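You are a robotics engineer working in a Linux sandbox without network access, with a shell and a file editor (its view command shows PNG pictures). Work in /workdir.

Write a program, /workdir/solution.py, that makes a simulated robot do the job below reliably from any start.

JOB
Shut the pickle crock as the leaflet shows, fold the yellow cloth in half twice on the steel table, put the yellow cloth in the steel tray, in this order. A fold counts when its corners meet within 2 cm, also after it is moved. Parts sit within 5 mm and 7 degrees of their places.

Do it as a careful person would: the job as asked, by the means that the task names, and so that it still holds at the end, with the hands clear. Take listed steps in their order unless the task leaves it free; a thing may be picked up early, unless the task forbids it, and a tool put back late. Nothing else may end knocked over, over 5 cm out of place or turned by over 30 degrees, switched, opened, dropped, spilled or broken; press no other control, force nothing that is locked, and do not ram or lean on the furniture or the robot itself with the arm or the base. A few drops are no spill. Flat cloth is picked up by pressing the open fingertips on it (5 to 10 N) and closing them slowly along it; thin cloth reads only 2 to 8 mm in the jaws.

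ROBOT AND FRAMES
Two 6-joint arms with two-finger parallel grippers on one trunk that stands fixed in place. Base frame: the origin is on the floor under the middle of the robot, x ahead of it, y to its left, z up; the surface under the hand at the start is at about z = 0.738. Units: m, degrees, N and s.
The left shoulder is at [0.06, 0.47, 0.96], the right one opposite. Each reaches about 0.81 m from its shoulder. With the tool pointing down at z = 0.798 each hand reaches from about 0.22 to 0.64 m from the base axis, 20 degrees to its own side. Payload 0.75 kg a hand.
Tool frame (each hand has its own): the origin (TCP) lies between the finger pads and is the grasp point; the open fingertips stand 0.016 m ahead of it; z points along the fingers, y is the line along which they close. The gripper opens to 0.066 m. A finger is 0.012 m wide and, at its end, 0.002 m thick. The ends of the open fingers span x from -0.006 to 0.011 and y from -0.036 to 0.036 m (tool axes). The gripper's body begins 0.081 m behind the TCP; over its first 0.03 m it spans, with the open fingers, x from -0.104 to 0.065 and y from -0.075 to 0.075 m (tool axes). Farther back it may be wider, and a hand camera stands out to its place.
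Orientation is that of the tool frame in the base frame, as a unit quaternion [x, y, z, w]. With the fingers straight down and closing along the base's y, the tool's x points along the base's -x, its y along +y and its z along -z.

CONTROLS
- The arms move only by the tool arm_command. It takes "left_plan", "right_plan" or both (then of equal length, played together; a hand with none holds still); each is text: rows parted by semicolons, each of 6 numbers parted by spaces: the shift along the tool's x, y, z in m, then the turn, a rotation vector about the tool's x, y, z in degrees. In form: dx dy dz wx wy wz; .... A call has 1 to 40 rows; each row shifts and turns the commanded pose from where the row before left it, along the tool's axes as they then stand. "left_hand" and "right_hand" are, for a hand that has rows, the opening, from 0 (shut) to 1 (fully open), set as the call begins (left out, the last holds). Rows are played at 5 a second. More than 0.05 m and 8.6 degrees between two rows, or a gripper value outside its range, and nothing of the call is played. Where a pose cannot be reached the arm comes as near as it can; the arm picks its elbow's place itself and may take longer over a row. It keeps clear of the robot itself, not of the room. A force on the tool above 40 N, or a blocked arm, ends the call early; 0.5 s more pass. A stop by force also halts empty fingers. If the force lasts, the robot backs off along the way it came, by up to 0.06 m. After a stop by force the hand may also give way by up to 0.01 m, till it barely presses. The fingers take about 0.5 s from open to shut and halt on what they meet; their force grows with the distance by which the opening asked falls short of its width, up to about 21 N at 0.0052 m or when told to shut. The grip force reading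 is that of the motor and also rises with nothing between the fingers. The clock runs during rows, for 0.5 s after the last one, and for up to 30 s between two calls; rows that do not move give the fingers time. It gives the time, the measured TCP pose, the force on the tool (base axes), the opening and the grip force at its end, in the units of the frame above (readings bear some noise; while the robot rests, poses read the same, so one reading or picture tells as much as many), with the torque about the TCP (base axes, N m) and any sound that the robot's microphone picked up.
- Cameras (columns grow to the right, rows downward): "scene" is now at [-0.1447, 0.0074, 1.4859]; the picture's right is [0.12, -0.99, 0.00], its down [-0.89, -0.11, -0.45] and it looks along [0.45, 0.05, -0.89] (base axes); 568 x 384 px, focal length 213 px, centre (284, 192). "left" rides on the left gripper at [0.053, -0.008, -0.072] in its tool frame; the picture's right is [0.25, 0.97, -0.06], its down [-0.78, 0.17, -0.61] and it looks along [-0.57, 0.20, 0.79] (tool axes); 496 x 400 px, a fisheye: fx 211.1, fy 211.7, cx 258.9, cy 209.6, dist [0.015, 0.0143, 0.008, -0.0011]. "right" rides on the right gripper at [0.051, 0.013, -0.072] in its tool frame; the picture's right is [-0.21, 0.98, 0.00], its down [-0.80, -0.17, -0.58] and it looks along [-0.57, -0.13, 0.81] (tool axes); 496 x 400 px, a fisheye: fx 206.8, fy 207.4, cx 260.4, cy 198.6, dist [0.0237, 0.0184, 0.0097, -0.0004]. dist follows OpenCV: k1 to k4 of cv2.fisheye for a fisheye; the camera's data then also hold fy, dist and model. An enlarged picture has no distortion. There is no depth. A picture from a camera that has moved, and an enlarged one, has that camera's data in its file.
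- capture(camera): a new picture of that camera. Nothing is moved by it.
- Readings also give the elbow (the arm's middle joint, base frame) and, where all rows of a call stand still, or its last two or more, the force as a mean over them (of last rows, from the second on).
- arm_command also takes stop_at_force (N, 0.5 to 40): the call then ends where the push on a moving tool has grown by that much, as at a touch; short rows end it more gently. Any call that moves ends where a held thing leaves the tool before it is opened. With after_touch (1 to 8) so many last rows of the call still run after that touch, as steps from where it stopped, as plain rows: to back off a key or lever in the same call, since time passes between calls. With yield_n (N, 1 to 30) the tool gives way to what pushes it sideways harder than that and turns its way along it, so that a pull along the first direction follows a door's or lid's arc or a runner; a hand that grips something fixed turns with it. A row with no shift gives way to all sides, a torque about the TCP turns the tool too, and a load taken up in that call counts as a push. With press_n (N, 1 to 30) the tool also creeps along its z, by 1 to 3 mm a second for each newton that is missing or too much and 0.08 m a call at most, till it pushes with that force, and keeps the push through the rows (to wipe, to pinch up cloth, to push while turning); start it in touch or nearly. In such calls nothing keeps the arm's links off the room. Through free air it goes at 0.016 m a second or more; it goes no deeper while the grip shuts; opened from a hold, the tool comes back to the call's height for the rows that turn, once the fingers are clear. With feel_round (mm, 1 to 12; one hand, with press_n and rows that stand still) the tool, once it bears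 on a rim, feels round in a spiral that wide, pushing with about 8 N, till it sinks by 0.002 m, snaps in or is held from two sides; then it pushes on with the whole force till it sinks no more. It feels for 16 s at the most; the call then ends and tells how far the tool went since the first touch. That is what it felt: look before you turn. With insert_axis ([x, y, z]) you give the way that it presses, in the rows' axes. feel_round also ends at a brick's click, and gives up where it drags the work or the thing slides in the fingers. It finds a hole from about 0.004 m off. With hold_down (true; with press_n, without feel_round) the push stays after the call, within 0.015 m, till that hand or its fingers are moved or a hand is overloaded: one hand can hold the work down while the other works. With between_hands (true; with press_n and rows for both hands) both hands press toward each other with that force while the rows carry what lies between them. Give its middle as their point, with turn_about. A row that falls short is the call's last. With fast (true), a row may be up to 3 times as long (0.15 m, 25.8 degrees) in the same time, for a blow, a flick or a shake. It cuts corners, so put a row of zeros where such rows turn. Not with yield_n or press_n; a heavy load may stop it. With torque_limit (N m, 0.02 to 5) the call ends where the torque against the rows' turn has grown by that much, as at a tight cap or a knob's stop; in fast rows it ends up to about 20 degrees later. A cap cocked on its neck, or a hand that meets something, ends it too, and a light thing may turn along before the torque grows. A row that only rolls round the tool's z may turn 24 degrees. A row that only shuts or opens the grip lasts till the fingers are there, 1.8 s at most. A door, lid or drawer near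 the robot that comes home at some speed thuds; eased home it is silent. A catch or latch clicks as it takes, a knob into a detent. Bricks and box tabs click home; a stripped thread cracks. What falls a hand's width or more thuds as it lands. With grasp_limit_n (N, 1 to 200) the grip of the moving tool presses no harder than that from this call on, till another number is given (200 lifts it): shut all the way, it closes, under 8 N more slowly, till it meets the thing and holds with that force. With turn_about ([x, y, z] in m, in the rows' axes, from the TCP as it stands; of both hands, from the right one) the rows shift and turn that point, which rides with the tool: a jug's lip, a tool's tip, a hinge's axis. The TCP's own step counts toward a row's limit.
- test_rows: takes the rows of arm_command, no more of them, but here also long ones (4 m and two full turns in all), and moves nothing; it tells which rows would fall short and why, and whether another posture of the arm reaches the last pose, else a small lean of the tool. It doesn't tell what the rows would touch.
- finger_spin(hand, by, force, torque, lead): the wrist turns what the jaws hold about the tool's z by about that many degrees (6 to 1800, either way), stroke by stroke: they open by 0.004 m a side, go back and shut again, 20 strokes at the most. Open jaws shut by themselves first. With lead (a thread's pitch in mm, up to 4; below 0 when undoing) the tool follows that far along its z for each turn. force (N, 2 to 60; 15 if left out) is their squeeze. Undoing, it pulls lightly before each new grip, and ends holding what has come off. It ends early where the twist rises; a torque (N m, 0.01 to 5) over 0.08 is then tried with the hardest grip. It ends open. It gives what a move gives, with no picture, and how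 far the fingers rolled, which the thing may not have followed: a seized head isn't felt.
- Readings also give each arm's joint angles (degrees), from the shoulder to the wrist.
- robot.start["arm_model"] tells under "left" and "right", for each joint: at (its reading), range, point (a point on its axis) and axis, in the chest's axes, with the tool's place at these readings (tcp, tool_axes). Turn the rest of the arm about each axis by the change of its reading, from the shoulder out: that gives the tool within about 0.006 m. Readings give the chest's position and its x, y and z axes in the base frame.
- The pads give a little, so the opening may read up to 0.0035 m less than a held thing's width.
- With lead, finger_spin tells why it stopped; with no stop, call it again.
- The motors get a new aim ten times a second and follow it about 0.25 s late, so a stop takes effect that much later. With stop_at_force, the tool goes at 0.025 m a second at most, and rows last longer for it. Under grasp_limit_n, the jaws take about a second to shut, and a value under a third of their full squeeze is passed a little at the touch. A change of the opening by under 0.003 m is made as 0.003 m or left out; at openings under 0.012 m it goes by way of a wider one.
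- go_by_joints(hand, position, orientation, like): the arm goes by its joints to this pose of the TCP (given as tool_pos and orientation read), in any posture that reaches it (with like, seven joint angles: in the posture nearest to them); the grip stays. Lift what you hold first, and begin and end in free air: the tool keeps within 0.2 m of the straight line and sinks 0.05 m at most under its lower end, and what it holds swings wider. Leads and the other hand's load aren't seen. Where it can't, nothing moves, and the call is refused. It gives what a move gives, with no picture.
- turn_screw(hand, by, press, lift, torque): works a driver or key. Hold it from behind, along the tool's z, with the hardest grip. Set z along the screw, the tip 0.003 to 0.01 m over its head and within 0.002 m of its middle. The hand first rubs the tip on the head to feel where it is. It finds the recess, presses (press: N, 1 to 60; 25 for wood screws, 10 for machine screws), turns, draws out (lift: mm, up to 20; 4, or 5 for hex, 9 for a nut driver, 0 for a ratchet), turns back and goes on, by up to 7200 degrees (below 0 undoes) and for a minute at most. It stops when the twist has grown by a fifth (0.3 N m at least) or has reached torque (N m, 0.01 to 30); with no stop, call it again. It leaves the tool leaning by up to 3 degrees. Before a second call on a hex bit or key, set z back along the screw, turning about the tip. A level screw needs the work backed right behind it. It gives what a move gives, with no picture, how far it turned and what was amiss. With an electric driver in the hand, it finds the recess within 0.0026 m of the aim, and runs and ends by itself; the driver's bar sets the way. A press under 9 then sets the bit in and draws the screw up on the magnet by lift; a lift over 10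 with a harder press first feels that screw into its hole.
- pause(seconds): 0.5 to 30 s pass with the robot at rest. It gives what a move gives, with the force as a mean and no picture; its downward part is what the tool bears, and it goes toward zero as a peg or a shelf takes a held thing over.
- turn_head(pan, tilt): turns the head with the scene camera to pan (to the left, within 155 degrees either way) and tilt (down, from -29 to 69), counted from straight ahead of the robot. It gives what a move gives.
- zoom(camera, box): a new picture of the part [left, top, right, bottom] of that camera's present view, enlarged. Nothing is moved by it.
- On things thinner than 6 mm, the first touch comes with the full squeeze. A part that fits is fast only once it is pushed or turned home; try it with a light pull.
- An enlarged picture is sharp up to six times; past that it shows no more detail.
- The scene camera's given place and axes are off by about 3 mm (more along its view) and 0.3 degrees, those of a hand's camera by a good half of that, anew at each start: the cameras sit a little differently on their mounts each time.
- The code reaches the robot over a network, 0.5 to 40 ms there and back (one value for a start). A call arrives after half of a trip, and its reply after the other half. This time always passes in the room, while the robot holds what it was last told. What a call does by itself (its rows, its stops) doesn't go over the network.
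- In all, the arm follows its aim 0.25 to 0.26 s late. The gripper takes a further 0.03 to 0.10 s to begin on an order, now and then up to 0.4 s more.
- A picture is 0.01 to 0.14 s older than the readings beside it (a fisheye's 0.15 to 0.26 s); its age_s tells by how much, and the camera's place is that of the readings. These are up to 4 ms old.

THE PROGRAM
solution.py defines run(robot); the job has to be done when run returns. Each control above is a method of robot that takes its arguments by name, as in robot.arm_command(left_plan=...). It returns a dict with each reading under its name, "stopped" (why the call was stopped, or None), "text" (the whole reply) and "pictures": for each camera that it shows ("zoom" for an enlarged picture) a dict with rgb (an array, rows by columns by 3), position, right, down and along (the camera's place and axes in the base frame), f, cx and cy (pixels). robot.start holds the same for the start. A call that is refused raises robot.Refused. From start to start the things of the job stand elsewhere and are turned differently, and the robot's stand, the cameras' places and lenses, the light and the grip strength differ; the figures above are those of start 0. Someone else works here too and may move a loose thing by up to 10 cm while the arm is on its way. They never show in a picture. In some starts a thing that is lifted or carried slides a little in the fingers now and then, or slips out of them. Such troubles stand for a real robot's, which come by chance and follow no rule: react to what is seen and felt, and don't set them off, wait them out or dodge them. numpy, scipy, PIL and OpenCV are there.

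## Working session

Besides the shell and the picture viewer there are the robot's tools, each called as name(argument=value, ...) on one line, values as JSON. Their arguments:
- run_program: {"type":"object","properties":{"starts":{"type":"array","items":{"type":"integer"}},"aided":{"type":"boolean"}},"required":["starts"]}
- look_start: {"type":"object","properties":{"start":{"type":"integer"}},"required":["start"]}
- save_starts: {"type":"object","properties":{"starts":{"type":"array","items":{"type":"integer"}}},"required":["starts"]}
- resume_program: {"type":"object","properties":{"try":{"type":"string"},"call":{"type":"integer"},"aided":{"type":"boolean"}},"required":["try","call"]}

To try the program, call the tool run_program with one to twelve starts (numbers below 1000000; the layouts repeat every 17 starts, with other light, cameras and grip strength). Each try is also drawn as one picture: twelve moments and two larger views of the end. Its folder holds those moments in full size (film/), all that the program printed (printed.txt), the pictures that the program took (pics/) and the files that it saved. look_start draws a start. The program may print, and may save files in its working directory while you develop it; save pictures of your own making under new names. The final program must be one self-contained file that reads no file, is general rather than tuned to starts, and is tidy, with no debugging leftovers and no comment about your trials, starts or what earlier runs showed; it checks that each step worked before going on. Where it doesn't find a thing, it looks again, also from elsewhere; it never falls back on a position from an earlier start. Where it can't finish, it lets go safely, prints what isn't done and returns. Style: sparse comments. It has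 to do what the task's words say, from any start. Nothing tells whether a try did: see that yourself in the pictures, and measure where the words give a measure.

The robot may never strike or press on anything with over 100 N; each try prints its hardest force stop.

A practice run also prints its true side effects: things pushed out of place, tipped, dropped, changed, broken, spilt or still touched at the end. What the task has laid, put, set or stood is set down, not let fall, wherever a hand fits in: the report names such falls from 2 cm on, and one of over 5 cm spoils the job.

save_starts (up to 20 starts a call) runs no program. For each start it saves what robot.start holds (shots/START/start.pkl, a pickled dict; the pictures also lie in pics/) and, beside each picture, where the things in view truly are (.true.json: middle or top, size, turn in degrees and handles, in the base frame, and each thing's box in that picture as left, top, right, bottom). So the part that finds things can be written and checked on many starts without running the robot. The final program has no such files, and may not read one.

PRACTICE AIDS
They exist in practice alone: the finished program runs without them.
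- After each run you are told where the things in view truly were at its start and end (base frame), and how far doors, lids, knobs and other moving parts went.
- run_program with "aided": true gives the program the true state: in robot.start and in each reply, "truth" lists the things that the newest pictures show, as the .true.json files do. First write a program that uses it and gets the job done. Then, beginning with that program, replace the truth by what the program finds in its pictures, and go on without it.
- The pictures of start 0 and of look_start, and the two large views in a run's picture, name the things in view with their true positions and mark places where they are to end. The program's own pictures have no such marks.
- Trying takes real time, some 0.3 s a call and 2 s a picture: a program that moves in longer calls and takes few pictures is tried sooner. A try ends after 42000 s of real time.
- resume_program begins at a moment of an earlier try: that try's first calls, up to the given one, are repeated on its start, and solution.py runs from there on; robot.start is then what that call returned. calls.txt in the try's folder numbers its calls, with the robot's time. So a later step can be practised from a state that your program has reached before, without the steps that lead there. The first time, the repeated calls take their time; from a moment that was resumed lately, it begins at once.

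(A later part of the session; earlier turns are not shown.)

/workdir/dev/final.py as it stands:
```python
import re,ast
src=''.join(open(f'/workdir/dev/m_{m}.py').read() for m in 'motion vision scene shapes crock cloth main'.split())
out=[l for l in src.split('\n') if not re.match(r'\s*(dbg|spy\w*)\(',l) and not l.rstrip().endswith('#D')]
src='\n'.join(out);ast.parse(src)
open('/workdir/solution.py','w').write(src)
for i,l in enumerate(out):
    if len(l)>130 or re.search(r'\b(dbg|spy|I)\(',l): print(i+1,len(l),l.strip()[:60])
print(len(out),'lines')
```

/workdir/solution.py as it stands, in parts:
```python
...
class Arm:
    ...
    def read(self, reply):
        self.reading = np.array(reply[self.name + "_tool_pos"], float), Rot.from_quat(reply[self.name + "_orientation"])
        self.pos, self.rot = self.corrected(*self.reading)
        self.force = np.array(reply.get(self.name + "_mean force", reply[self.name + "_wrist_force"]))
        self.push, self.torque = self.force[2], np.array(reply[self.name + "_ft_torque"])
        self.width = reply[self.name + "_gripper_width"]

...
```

```bash
cd /workdir/dev && python final.py && python lint.py; wc /workdir/solution.py
```

```text
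1453 lines
 1452  8744 73949 /workdir/solution.py
```

```bash
cd /workdir && python -c "import ast;ast.parse(open('solution.py').read())" && grep -n "truth\|dbg\|spy" solution.py | head; cp solution.py dev/old/clean_129.py
```

```text
(no output)
```

run_program(starts=[199,200,201,202,203,204,205,206,207,208,209,210])

```text
start 199: the program ran to its end; ended at 558 s after 351 calls; force stops 0; side effects: none; picture: runs/129_start199/film.png
truly, at the start (base frame, m): wooden disc middle [0.475, 0.447, 0.778], turned -96.0 degrees; stone ring middle [0.501, 0.3, 0.766], turned -44.0 degrees; stone ring middle [0.732, 0.301, 0.758], turned 173.0 degrees; crock lid middle [0.385, 0.355, 0.778], turned -96.0 degrees; yellow cloth middle [0.446, 0.055, 0.75], its own corners [[0.313, 0.261, 0.75], [0.285, -0.135, 0.754], [0.582, -0.153, 0.75], [0.607, 0.244, 0.751]], 100% lying open; steel table top [0.61, 0.04, 0.75], turned -96.0 degrees; cloth tray top [0.449, -0.284, 0.754], turned -106.0 degrees; crock work board middle [0.493, 0.39, 0.754], turned -96.0 degrees; pickle crock middle [0.6, 0.421, 0.807], turned -96.0 degrees; steel tray middle [0.449, -0.284, 0.761], turned -106.0 degrees
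truly, at the end (base frame, m): wooden disc middle [0.602, 0.421, 0.832], turned -100.0 degrees; stone ring middle [0.602, 0.422, 0.826], turned -28.0 degrees; stone ring middle [0.602, 0.42, 0.843], turned 98.0 degrees; crock lid middle [0.6, 0.42, 0.87], turned -82.0 degrees; yellow cloth middle [0.445, -0.291, 0.759], its own corners [[0.555, -0.267, 0.756], [0.56, -0.258, 0.754], [0.556, -0.253, 0.756], [0.555, -0.267, 0.754]], 24% lying open; steel table top [0.61, 0.04, 0.75], turned -96.0 degrees; cloth tray top [0.449, -0.284, 0.754], turned -106.0 degrees; crock work board middle [0.493, 0.39, 0.754], turned -96.0 degrees; pickle crock middle [0.6, 0.421, 0.807], turned -96.0 degrees; steel tray middle [0.449, -0.284, 0.761], turned -106.0 degrees

start 200: the program ran to its end; ended at 551 s after 359 calls; force stops 0; side effects: none; picture: runs/129_start200/film.png
truly, at the start (base frame, m): wooden disc middle [0.327, 0.364, 0.776], turned 174.0 degrees; stone ring middle [0.47, 0.175, 0.764], turned 171.0 degrees; stone ring middle [0.6, 0.15, 0.756], turned -88.0 degrees; crock lid middle [0.292, 0.224, 0.776], turned -88.0 degrees; yellow cloth middle [0.404, -0.069, 0.748], its own corners [[0.25, 0.122, 0.748], [0.263, -0.275, 0.752], [0.561, -0.261, 0.748], [0.544, 0.136, 0.748]], 100% lying open; steel table top [0.562, -0.053, 0.747], turned -88.0 degrees; cloth tray top [0.453, -0.405, 0.751], turned -96.0 degrees; crock work board middle [0.394, 0.275, 0.751], turned -88.0 degrees; pickle crock middle [0.495, 0.322, 0.805], turned -88.0 degrees; steel tray middle [0.453, -0.405, 0.758], turned -96.0 degrees
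truly, at the end (base frame, m): wooden disc middle [0.495, 0.321, 0.83], turned 175.0 degrees; stone ring middle [0.494, 0.32, 0.824], turned -153.0 degrees; stone ring middle [0.496, 0.32, 0.841], turned -76.0 degrees; crock lid middle [0.495, 0.322, 0.868], turned -60.0 degrees; yellow cloth middle [0.462, -0.417, 0.758], its own corners [[0.557, -0.351, 0.754], [0.564, -0.352, 0.762], [0.549, -0.355, 0.758], [0.56, -0.353, 0.752]], 24% lying open; steel table top [0.562, -0.053, 0.747], turned -88.0 degrees; cloth tray top [0.453, -0.405, 0.751], turned -96.0 degrees; steel tray middle [0.453, -0.405, 0.758], turned -96.0 degrees; pickle crock middle [0.495, 0.322, 0.805], turned -88.0 degrees; crock work board middle [0.394, 0.275, 0.751], turned -88.0 degrees

start 201: the program ran to its end; ended at 514 s after 335 calls; force stops 0; side effects: none; picture: runs/129_start201/film.png
truly, at the start (base frame, m): wooden disc middle [0.376, 0.424, 0.762], turned -57.0 degrees; stone ring middle [0.636, 0.227, 0.742], turned 176.0 degrees; stone ring middle [0.467, 0.24, 0.75], turned 176.0 degrees; crock lid middle [0.315, 0.282, 0.762], turned -93.0 degrees; yellow cloth middle [0.383, -0.01, 0.734], its own corners [[0.251, 0.197, 0.734], [0.22, -0.198, 0.738], [0.517, -0.218, 0.734], [0.545, 0.178, 0.735]], 100% lying open; steel table top [0.558, -0.02, 0.734], turned -93.0 degrees; cloth tray top [0.372, -0.345, 0.737], turned -84.0 degrees; pickle crock middle [0.527, 0.359, 0.791], turned -93.0 degrees; crock work board middle [0.422, 0.323, 0.737], turned -93.0 degrees; steel tray middle [0.372, -0.345, 0.744], turned -84.0 degrees; pickle crock leaflet middle [0.743, -0.065, 0.866], turned -84.0 degrees
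truly, at the end (base frame, m): wooden disc middle [0.528, 0.361, 0.816], turned -61.0 degrees; stone ring middle [0.529, 0.361, 0.827], turned -175.0 degrees; stone ring middle [0.527, 0.36, 0.81], turned 132.0 degrees; crock lid middle [0.528, 0.36, 0.854], turned -70.0 degrees; yellow cloth middle [0.384, -0.35, 0.743], its own corners [[0.467, -0.269, 0.74], [0.471, -0.268, 0.747], [0.463, -0.269, 0.748], [0.467, -0.271, 0.738]], 24% lying open; steel table top [0.558, -0.02, 0.734], turned -93.0 degrees; cloth tray top [0.372, -0.345, 0.737], turned -84.0 degrees; steel tray middle [0.372, -0.345, 0.744], turned -84.0 degrees; pickle crock middle [0.527, 0.36, 0.791], turned -93.0 degrees; crock work board middle [0.422, 0.323, 0.737], turned -93.0 degrees

start 202: the program ran to its end; ended at 531 s after 343 calls; force stops 0; side effects: none; picture: runs/129_start202/film.png
truly, at the start (base frame, m): wooden disc middle [0.378, 0.405, 0.765], turned -88.0 degrees; stone ring middle [0.437, 0.264, 0.753], turned -109.0 degrees; stone ring middle [0.518, 0.269, 0.753], turned -73.0 degrees; crock lid middle [0.302, 0.3, 0.765], turned -88.0 degrees; yellow cloth middle [0.397, 0.006, 0.737], its own corners [[0.24, 0.195, 0.737], [0.259, -0.201, 0.741], [0.556, -0.184, 0.737], [0.535, 0.213, 0.738]], 100% lying open; steel table top [0.572, 0.021, 0.736], turned -88.0 degrees; cloth tray top [0.423, -0.313, 0.74], turned -85.0 degrees; pickle crock middle [0.506, 0.396, 0.794], turned -88.0 degrees; crock work board middle [0.404, 0.35, 0.74], turned -88.0 degrees; steel tray middle [0.423, -0.313, 0.747], turned -85.0 degrees; pickle crock leaflet middle [0.732, -0.032, 0.869], turned -85.0 degrees
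truly, at the end (base frame, m): wooden disc middle [0.506, 0.397, 0.819], turned -86.0 degrees; stone ring middle [0.506, 0.397, 0.813], turned -91.0 degrees; stone ring middle [0.507, 0.397, 0.83], turned -145.0 degrees; crock lid middle [0.506, 0.397, 0.857], turned -62.0 degrees; yellow cloth middle [0.43, -0.322, 0.747], its own corners [[0.514, -0.24, 0.743], [0.51, -0.236, 0.752], [0.503, -0.234, 0.755], [0.514, -0.243, 0.741]], 24% lying open; steel table top [0.572, 0.021, 0.736], turned -88.0 degrees; cloth tray top [0.423, -0.313, 0.74], turned -85.0 degrees; pickle crock middle [0.506, 0.396, 0.794], turned -88.0 degrees; crock work board middle [0.404, 0.35, 0.74], turned -88.0 degrees; steel tray middle [0.423, -0.313, 0.747], turned -85.0 degrees
Trying again: stopped in row 8 (left hand): the held thing left the tool; the commanded pose is now the measured one

start 203: the program ran to its end; ended at 615 s after 382 calls; force stops 0; side effects: none; picture: runs/129_start203/film.png
truly, at the start (base frame, m): wooden disc middle [0.464, 0.429, 0.771], turned -78.0 degrees; stone ring middle [0.56, 0.26, 0.759], turned -91.0 degrees; stone ring middle [0.733, 0.344, 0.751], turned -164.0 degrees; crock lid middle [0.418, 0.288, 0.771], turned -91.0 degrees; yellow cloth middle [0.513, -0.01, 0.743], its own corners [[0.376, 0.194, 0.743], [0.355, -0.202, 0.747], [0.653, -0.215, 0.743], [0.67, 0.183, 0.744]], 100% lying open; steel table top [0.671, -0.006, 0.743], turned -91.0 degrees; cloth tray top [0.503, -0.324, 0.747], turned -89.0 degrees; crock work board middle [0.523, 0.333, 0.747], turned -91.0 degrees; pickle crock middle [0.627, 0.372, 0.8], turned -91.0 degrees; steel tray middle [0.503, -0.324, 0.754], turned -89.0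 degrees
truly, at the end (base frame, m): wooden disc middle [0.618, 0.371, 0.825], turned -81.0 degrees; stone ring middle [0.617, 0.37, 0.819], turned -123.0 degrees; crock lid middle [0.617, 0.37, 0.863], turned -76.0 degrees; yellow cloth middle [0.494, -0.332, 0.753], its own corners [[0.582, -0.254, 0.749], [0.583, -0.257, 0.757], [0.576, -0.26, 0.759], [0.583, -0.256, 0.747]], 23% lying open; steel table top [0.671, -0.006, 0.743], turned -91.0 degrees; cloth tray top [0.503, -0.324, 0.747], turned -89.0 degrees; steel tray middle [0.503, -0.324, 0.754], turned -89.0 degrees; crock work board middle [0.523, 0.333, 0.747], turned -91.0 degrees; pickle crock middle [0.618, 0.371, 0.8], turned -90.0 degrees
Trying again: the hand cannot get at the stone ring

start 204: the program ran to its end; ended at 606 s after 376 calls; force stops 0; side effects: none; picture: runs/129_start204/film.png
truly, at the start (base frame, m): wooden disc middle [0.398, 0.345, 0.767], turned -89.0 degrees; stone ring middle [0.528, 0.217, 0.755], turned -78.0 degrees; stone ring middle [0.599, 0.233, 0.752], turned -84.0 degrees; crock lid middle [0.32, 0.242, 0.767], turned -89.0 degrees; yellow cloth middle [0.428, -0.04, 0.739], its own corners [[0.29, 0.163, 0.739], [0.27, -0.233, 0.743], [0.568, -0.244, 0.739], [0.584, 0.153, 0.739]], 100% lying open; steel table top [0.585, -0.041, 0.738], turned -89.0 degrees; cloth tray top [0.464, -0.397, 0.742], turned -103.0 degrees; crock work board middle [0.423, 0.291, 0.742], turned -89.0 degrees; pickle crock middle [0.525, 0.335, 0.796], turned -89.0 degrees; steel tray middle [0.464, -0.397, 0.749], turned -103.0 degrees
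truly, at the end (base frame, m): wooden disc middle [0.526, 0.335, 0.821], turned -81.0 degrees; stone ring middle [0.525, 0.335, 0.815], turned -121.0 degrees; stone ring middle [0.527, 0.336, 0.832], turned -161.0 degrees; crock lid middle [0.526, 0.335, 0.859], turned -63.0 degrees; yellow cloth middle [0.45, -0.403, 0.748], its own corners [[0.554, -0.356, 0.744], [0.562, -0.355, 0.75], [0.557, -0.362, 0.754], [0.556, -0.359, 0.743]], 24% lying open; steel table top [0.585, -0.041, 0.738], turned -89.0 degrees; cloth tray top [0.464, -0.397, 0.742], turned -103.0 degrees; steel tray middle [0.464, -0.397, 0.749], turned -103.0 degrees; pickle crock middle [0.525, 0.335, 0.796], turned -89.0 degrees; crock work board middle [0.423, 0.291, 0.742], turned -89.0 degrees
Trying again: the stone ring has moved
Trying again: stopped in row 5 (left hand): the held thing left the tool; the commanded pose is now the measured one

start 205: the program ran to its end; ended at 579 s after 367 calls; force stops 0; side effects: none; picture: runs/129_start205/film.png
truly, at the start (base frame, m): wooden disc middle [0.422, 0.33, 0.776], turned -90.0 degrees; stone ring middle [0.445, 0.195, 0.764], turned -114.0 degrees; stone ring middle [0.554, 0.188, 0.764], turned -104.0 degrees; crock lid middle [0.342, 0.228, 0.776], turned -90.0 degrees; yellow cloth middle [0.468, -0.052, 0.749], its own corners [[0.306, 0.135, 0.748], [0.509, -0.113, 0.749], [0.602, -0.261, 0.748], [0.603, 0.138, 0.749]], 84% lying open; steel table top [0.6, -0.061, 0.747], turned -90.0 degrees; cloth tray top [0.442, -0.417, 0.751], turned -91.0 degrees; crock work board middle [0.446, 0.274, 0.751], turned -90.0 degrees; pickle crock middle [0.549, 0.316, 0.805], turned -90.0 degrees
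truly, at the end (base frame, m): wooden disc middle [0.55, 0.315, 0.83], turned -86.0 degrees; stone ring middle [0.549, 0.314, 0.824], turned -99.0 degrees; stone ring middle [0.551, 0.316, 0.841], turned 177.0 degrees; crock lid middle [0.55, 0.316, 0.868], turned -67.0 degrees; yellow cloth middle [0.454, -0.428, 0.757], its own corners [[0.556, -0.366, 0.753], [0.553, -0.365, 0.755], [0.548, -0.372, 0.765], [0.554, -0.365, 0.752]], 24% lying open; steel table top [0.6, -0.061, 0.747], turned -90.0 degrees; cloth tray top [0.442, -0.417, 0.751], turned -91.0 degrees; steel tray middle [0.442, -0.417, 0.758], turned -91.0 degrees; pickle crock middle [0.549, 0.316, 0.805], turned -90.0 degrees; crock work board middle [0.446, 0.274, 0.751], turned -90.0 degrees
Trying again: the fingers have taken both layers

start 206: the program ran to its end; ended at 664 s after 425 calls; force stops 0; side effects: none; picture: runs/129_start206/film.png
truly, at the start (base frame, m): wooden disc middle [0.351, 0.365, 0.764], turned -114.0 degrees; stone ring middle [0.422, 0.167, 0.752], turned -15.0 degrees; stone ring middle [0.685, 0.168, 0.744], turned 126.0 degrees; crock lid middle [0.323, 0.223, 0.764], turned -92.0 degrees; yellow cloth middle [0.417, -0.063, 0.739], its own corners [[0.287, 0.134, 0.737], [0.271, -0.264, 0.74], [0.393, -0.135, 0.738], [0.582, 0.124, 0.737]], 87% lying open; steel table top [0.57, -0.075, 0.736], turned -92.0 degrees; cloth tray top [0.421, -0.4, 0.74], turned -85.0 degrees; pickle crock leaflet middle [0.706, -0.128, 0.869], turned -88.0 degrees; crock work board middle [0.429, 0.266, 0.74], turned -92.0 degrees; pickle crock middle [0.533, 0.304, 0.793], turned -92.0 degrees; steel tray middle [0.421, -0.4, 0.747], turned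 -85.0 degrees
truly, at the end (base frame, m): wooden disc middle [0.533, 0.303, 0.818], turned -117.0 degrees; stone ring middle [0.533, 0.302, 0.812], turned 5.0 degrees; stone ring middle [0.534, 0.304, 0.829], turned 128.0 degrees; crock lid middle [0.532, 0.302, 0.856], turned -68.0 degrees; yellow cloth middle [0.435, -0.402, 0.746], its own corners [[0.52, -0.32, 0.742], [0.522, -0.317, 0.752], [0.509, -0.328, 0.749], [0.519, -0.322, 0.741]], 24% lying open; steel table top [0.57, -0.075, 0.736], turned -92.0 degrees; cloth tray top [0.421, -0.4, 0.74], turned -85.0 degrees; steel tray middle [0.421, -0.4, 0.747], turned -85.0 degrees; pickle crock middle [0.533, 0.304, 0.793], turned -92.0 degrees; crock work board middle [0.429, 0.266, 0.74], turned -92.0 degrees
truly, parts that move: light switch rocker turns from -7 (shut) to 7 (open) degrees: 7 at the start, 7 to 7 on the way, 7 at the end
Trying again: the fingers have missed the cloth

start 207: the program ran to its end; ended at 583 s after 385 calls; force stops 0; side effects: none; picture: runs/129_start207/film.png
truly, at the start (base frame, m): wooden disc middle [0.399, 0.475, 0.763], turned 176.0 degrees; stone ring middle [0.506, 0.306, 0.751], turned -91.0 degrees; stone ring middle [0.57, 0.29, 0.751], turned -165.0 degrees; crock lid middle [0.355, 0.323, 0.763], turned -85.0 degrees; yellow cloth middle [0.515, 0.042, 0.735], its own corners [[0.351, 0.224, 0.735], [0.387, -0.171, 0.739], [0.683, -0.141, 0.735], [0.644, 0.254, 0.736]], 100% lying open; steel table top [0.637, 0.058, 0.735], turned -85.0 degrees; cloth tray top [0.548, -0.275, 0.739], turned -81.0 degrees; crock work board middle [0.454, 0.379, 0.739], turned -85.0 degrees; pickle crock middle [0.553, 0.429, 0.792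], turned -85.0 degrees
truly, at the end (base frame, m): wooden disc middle [0.554, 0.429, 0.817], turned 172.0 degrees; stone ring middle [0.553, 0.429, 0.811], turned -114.0 degrees; stone ring middle [0.555, 0.43, 0.828], turned -120.0 degrees; crock lid middle [0.555, 0.43, 0.855], turned -64.0 degrees; yellow cloth middle [0.549, -0.275, 0.746], its own corners [[0.627, -0.194, 0.74], [0.634, -0.196, 0.744], [0.629, -0.203, 0.746], [0.623, -0.192, 0.739]], 21% lying open; steel table top [0.637, 0.058, 0.735], turned -85.0 degrees; cloth tray top [0.548, -0.275, 0.739], turned -81.0 degrees; pickle crock middle [0.553, 0.43, 0.792], turned -85.0 degrees; crock work board middle [0.454, 0.379, 0.739], turned -85.0 degrees

start 208: the program ran to its end; ended at 572 s after 356 calls; force stops 0; side effects: none; picture: runs/129_start208/film.png
truly, at the start (base frame, m): wooden disc middle [0.449, 0.383, 0.765], turned -85.0 degrees; stone ring middle [0.465, 0.249, 0.753], turned 122.0 degrees; stone ring middle [0.652, 0.248, 0.751], turned 105.0 degrees; crock lid middle [0.379, 0.274, 0.765], turned -85.0 degrees; yellow cloth middle [0.555, -0.011, 0.737], its own corners [[0.394, 0.175, 0.737], [0.422, -0.221, 0.741], [0.719, -0.196, 0.737], [0.687, 0.2, 0.737]], 100% lying open; steel table top [0.664, 0.012, 0.736], turned -85.0 degrees; cloth tray top [0.581, -0.352, 0.74], turned -100.0 degrees; crock work board middle [0.478, 0.33, 0.74], turned -85.0 degrees; pickle crock middle [0.576, 0.382, 0.794], turned -85.0 degrees
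truly, at the end (base frame, m): wooden disc middle [0.577, 0.381, 0.819], turned -81.0 degrees; stone ring middle [0.575, 0.381, 0.813], turned 141.0 degrees; stone ring middle [0.577, 0.381, 0.83], turned 87.0 degrees; crock lid middle [0.577, 0.381, 0.857], turned -63.0 degrees; yellow cloth middle [0.563, -0.351, 0.748], its own corners [[0.653, -0.303, 0.743], [0.687, -0.308, 0.741], [0.658, -0.301, 0.747], [0.656, -0.304, 0.741]], 26% lying open; steel table top [0.664, 0.012, 0.736], turned -85.0 degrees; cloth tray top [0.581, -0.352, 0.74], turned -100.0 degrees; pickle crock middle [0.577, 0.382, 0.794], turned -85.0 degrees; crock work board middle [0.478, 0.33, 0.74], turned -85.0 degrees; steel tray middle [0.581, -0.352, 0.747], turned -100.0 degrees
Trying again: a pose is out of reach

start 209: the program ran to its end; ended at 495 s after 320 calls; force stops 0; side effects: none; picture: runs/129_start209/film.png
truly, at the start (base frame, m): wooden disc middle [0.353, 0.369, 0.775], turned -75.0 degrees; stone ring middle [0.469, 0.216, 0.763], turned -86.0 degrees; stone ring middle [0.568, 0.213, 0.763], turned -21.0 degrees; crock lid middle [0.326, 0.231, 0.775], turned -86.0 degrees; yellow cloth middle [0.465, -0.062, 0.747], its own corners [[0.312, 0.13, 0.747], [0.324, -0.267, 0.751], [0.622, -0.254, 0.747], [0.606, 0.143, 0.748]], 100% lying open; steel table top [0.605, -0.038, 0.746], turned -86.0 degrees; cloth tray top [0.458, -0.4, 0.75], turned -92.0 degrees; crock work board middle [0.426, 0.285, 0.75], turned -86.0 degrees; pickle crock middle [0.526, 0.334, 0.804], turned -86.0 degrees; pickle crock leaflet middle [0.733, -0.114, 0.879], turned -83.0 degrees; steel tray middle [0.458, -0.4, 0.757], turned -92.0 degrees
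truly, at the end (base frame, m): wooden disc middle [0.528, 0.336, 0.829], turned -73.0 degrees; stone ring middle [0.527, 0.335, 0.823], turned -132.0 degrees; stone ring middle [0.528, 0.335, 0.84], turned -115.0 degrees; crock lid middle [0.527, 0.335, 0.867], turned -60.0 degrees; yellow cloth middle [0.471, -0.417, 0.756], its own corners [[0.568, -0.348, 0.753], [0.56, -0.347, 0.759], [0.558, -0.346, 0.761], [0.568, -0.349, 0.751]], 24% lying open; steel table top [0.605, -0.038, 0.746], turned -86.0 degrees; cloth tray top [0.458, -0.4, 0.75], turned -92.0 degrees; steel tray middle [0.458, -0.4, 0.757], turned -92.0 degrees; pickle crock middle [0.526, 0.336, 0.804], turned -87.0 degrees; crock work board middle [0.426, 0.285, 0.75], turned -86.0 degrees

start 210: the program ran to its end; ended at 629 s after 405 calls; force stops 0; side effects: none; picture: runs/129_start210/film.png
truly, at the start (base frame, m): wooden disc middle [0.354, 0.387, 0.771], turned -78.0 degrees; stone ring middle [0.524, 0.215, 0.76], turned -93.0 degrees; stone ring middle [0.597, 0.224, 0.76], turned -164.0 degrees; crock lid middle [0.369, 0.231, 0.772], turned -84.0 degrees; yellow cloth middle [0.543, -0.055, 0.744], its own corners [[0.38, 0.129, 0.744], [0.412, -0.267, 0.748], [0.709, -0.239, 0.744], [0.676, 0.15, 0.744]], 100% lying open; steel table top [0.655, -0.031, 0.743], turned -84.0 degrees; cloth tray top [0.577, -0.367, 0.747], turned -89.0 degrees; crock work board middle [0.468, 0.287, 0.747], turned -84.0 degrees; pickle crock middle [0.566, 0.339, 0.801], turned -84.0 degrees
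truly, at the end (base frame, m): wooden disc middle [0.568, 0.34, 0.826], turned -77.0 degrees; stone ring middle [0.568, 0.341, 0.82], turned -139.0 degrees; stone ring middle [0.569, 0.339, 0.837], turned 106.0 degrees; crock lid middle [0.566, 0.34, 0.864], turned -60.0 degrees; yellow cloth middle [0.572, -0.368, 0.752], its own corners [[0.641, -0.288, 0.75], [0.659, -0.291, 0.752], [0.656, -0.293, 0.754], [0.64, -0.271, 0.749]], 24% lying open; steel table top [0.655, -0.031, 0.743], turned -84.0 degrees; cloth tray top [0.576, -0.367, 0.747], turned -89.0 degrees; pickle crock middle [0.566, 0.339, 0.801], turned -84.0 degrees; crock work board middle [0.468, 0.287, 0.747], turned -84.0 degrees; steel tray middle [0.576, -0.367, 0.754], turned -89.0 degrees
```

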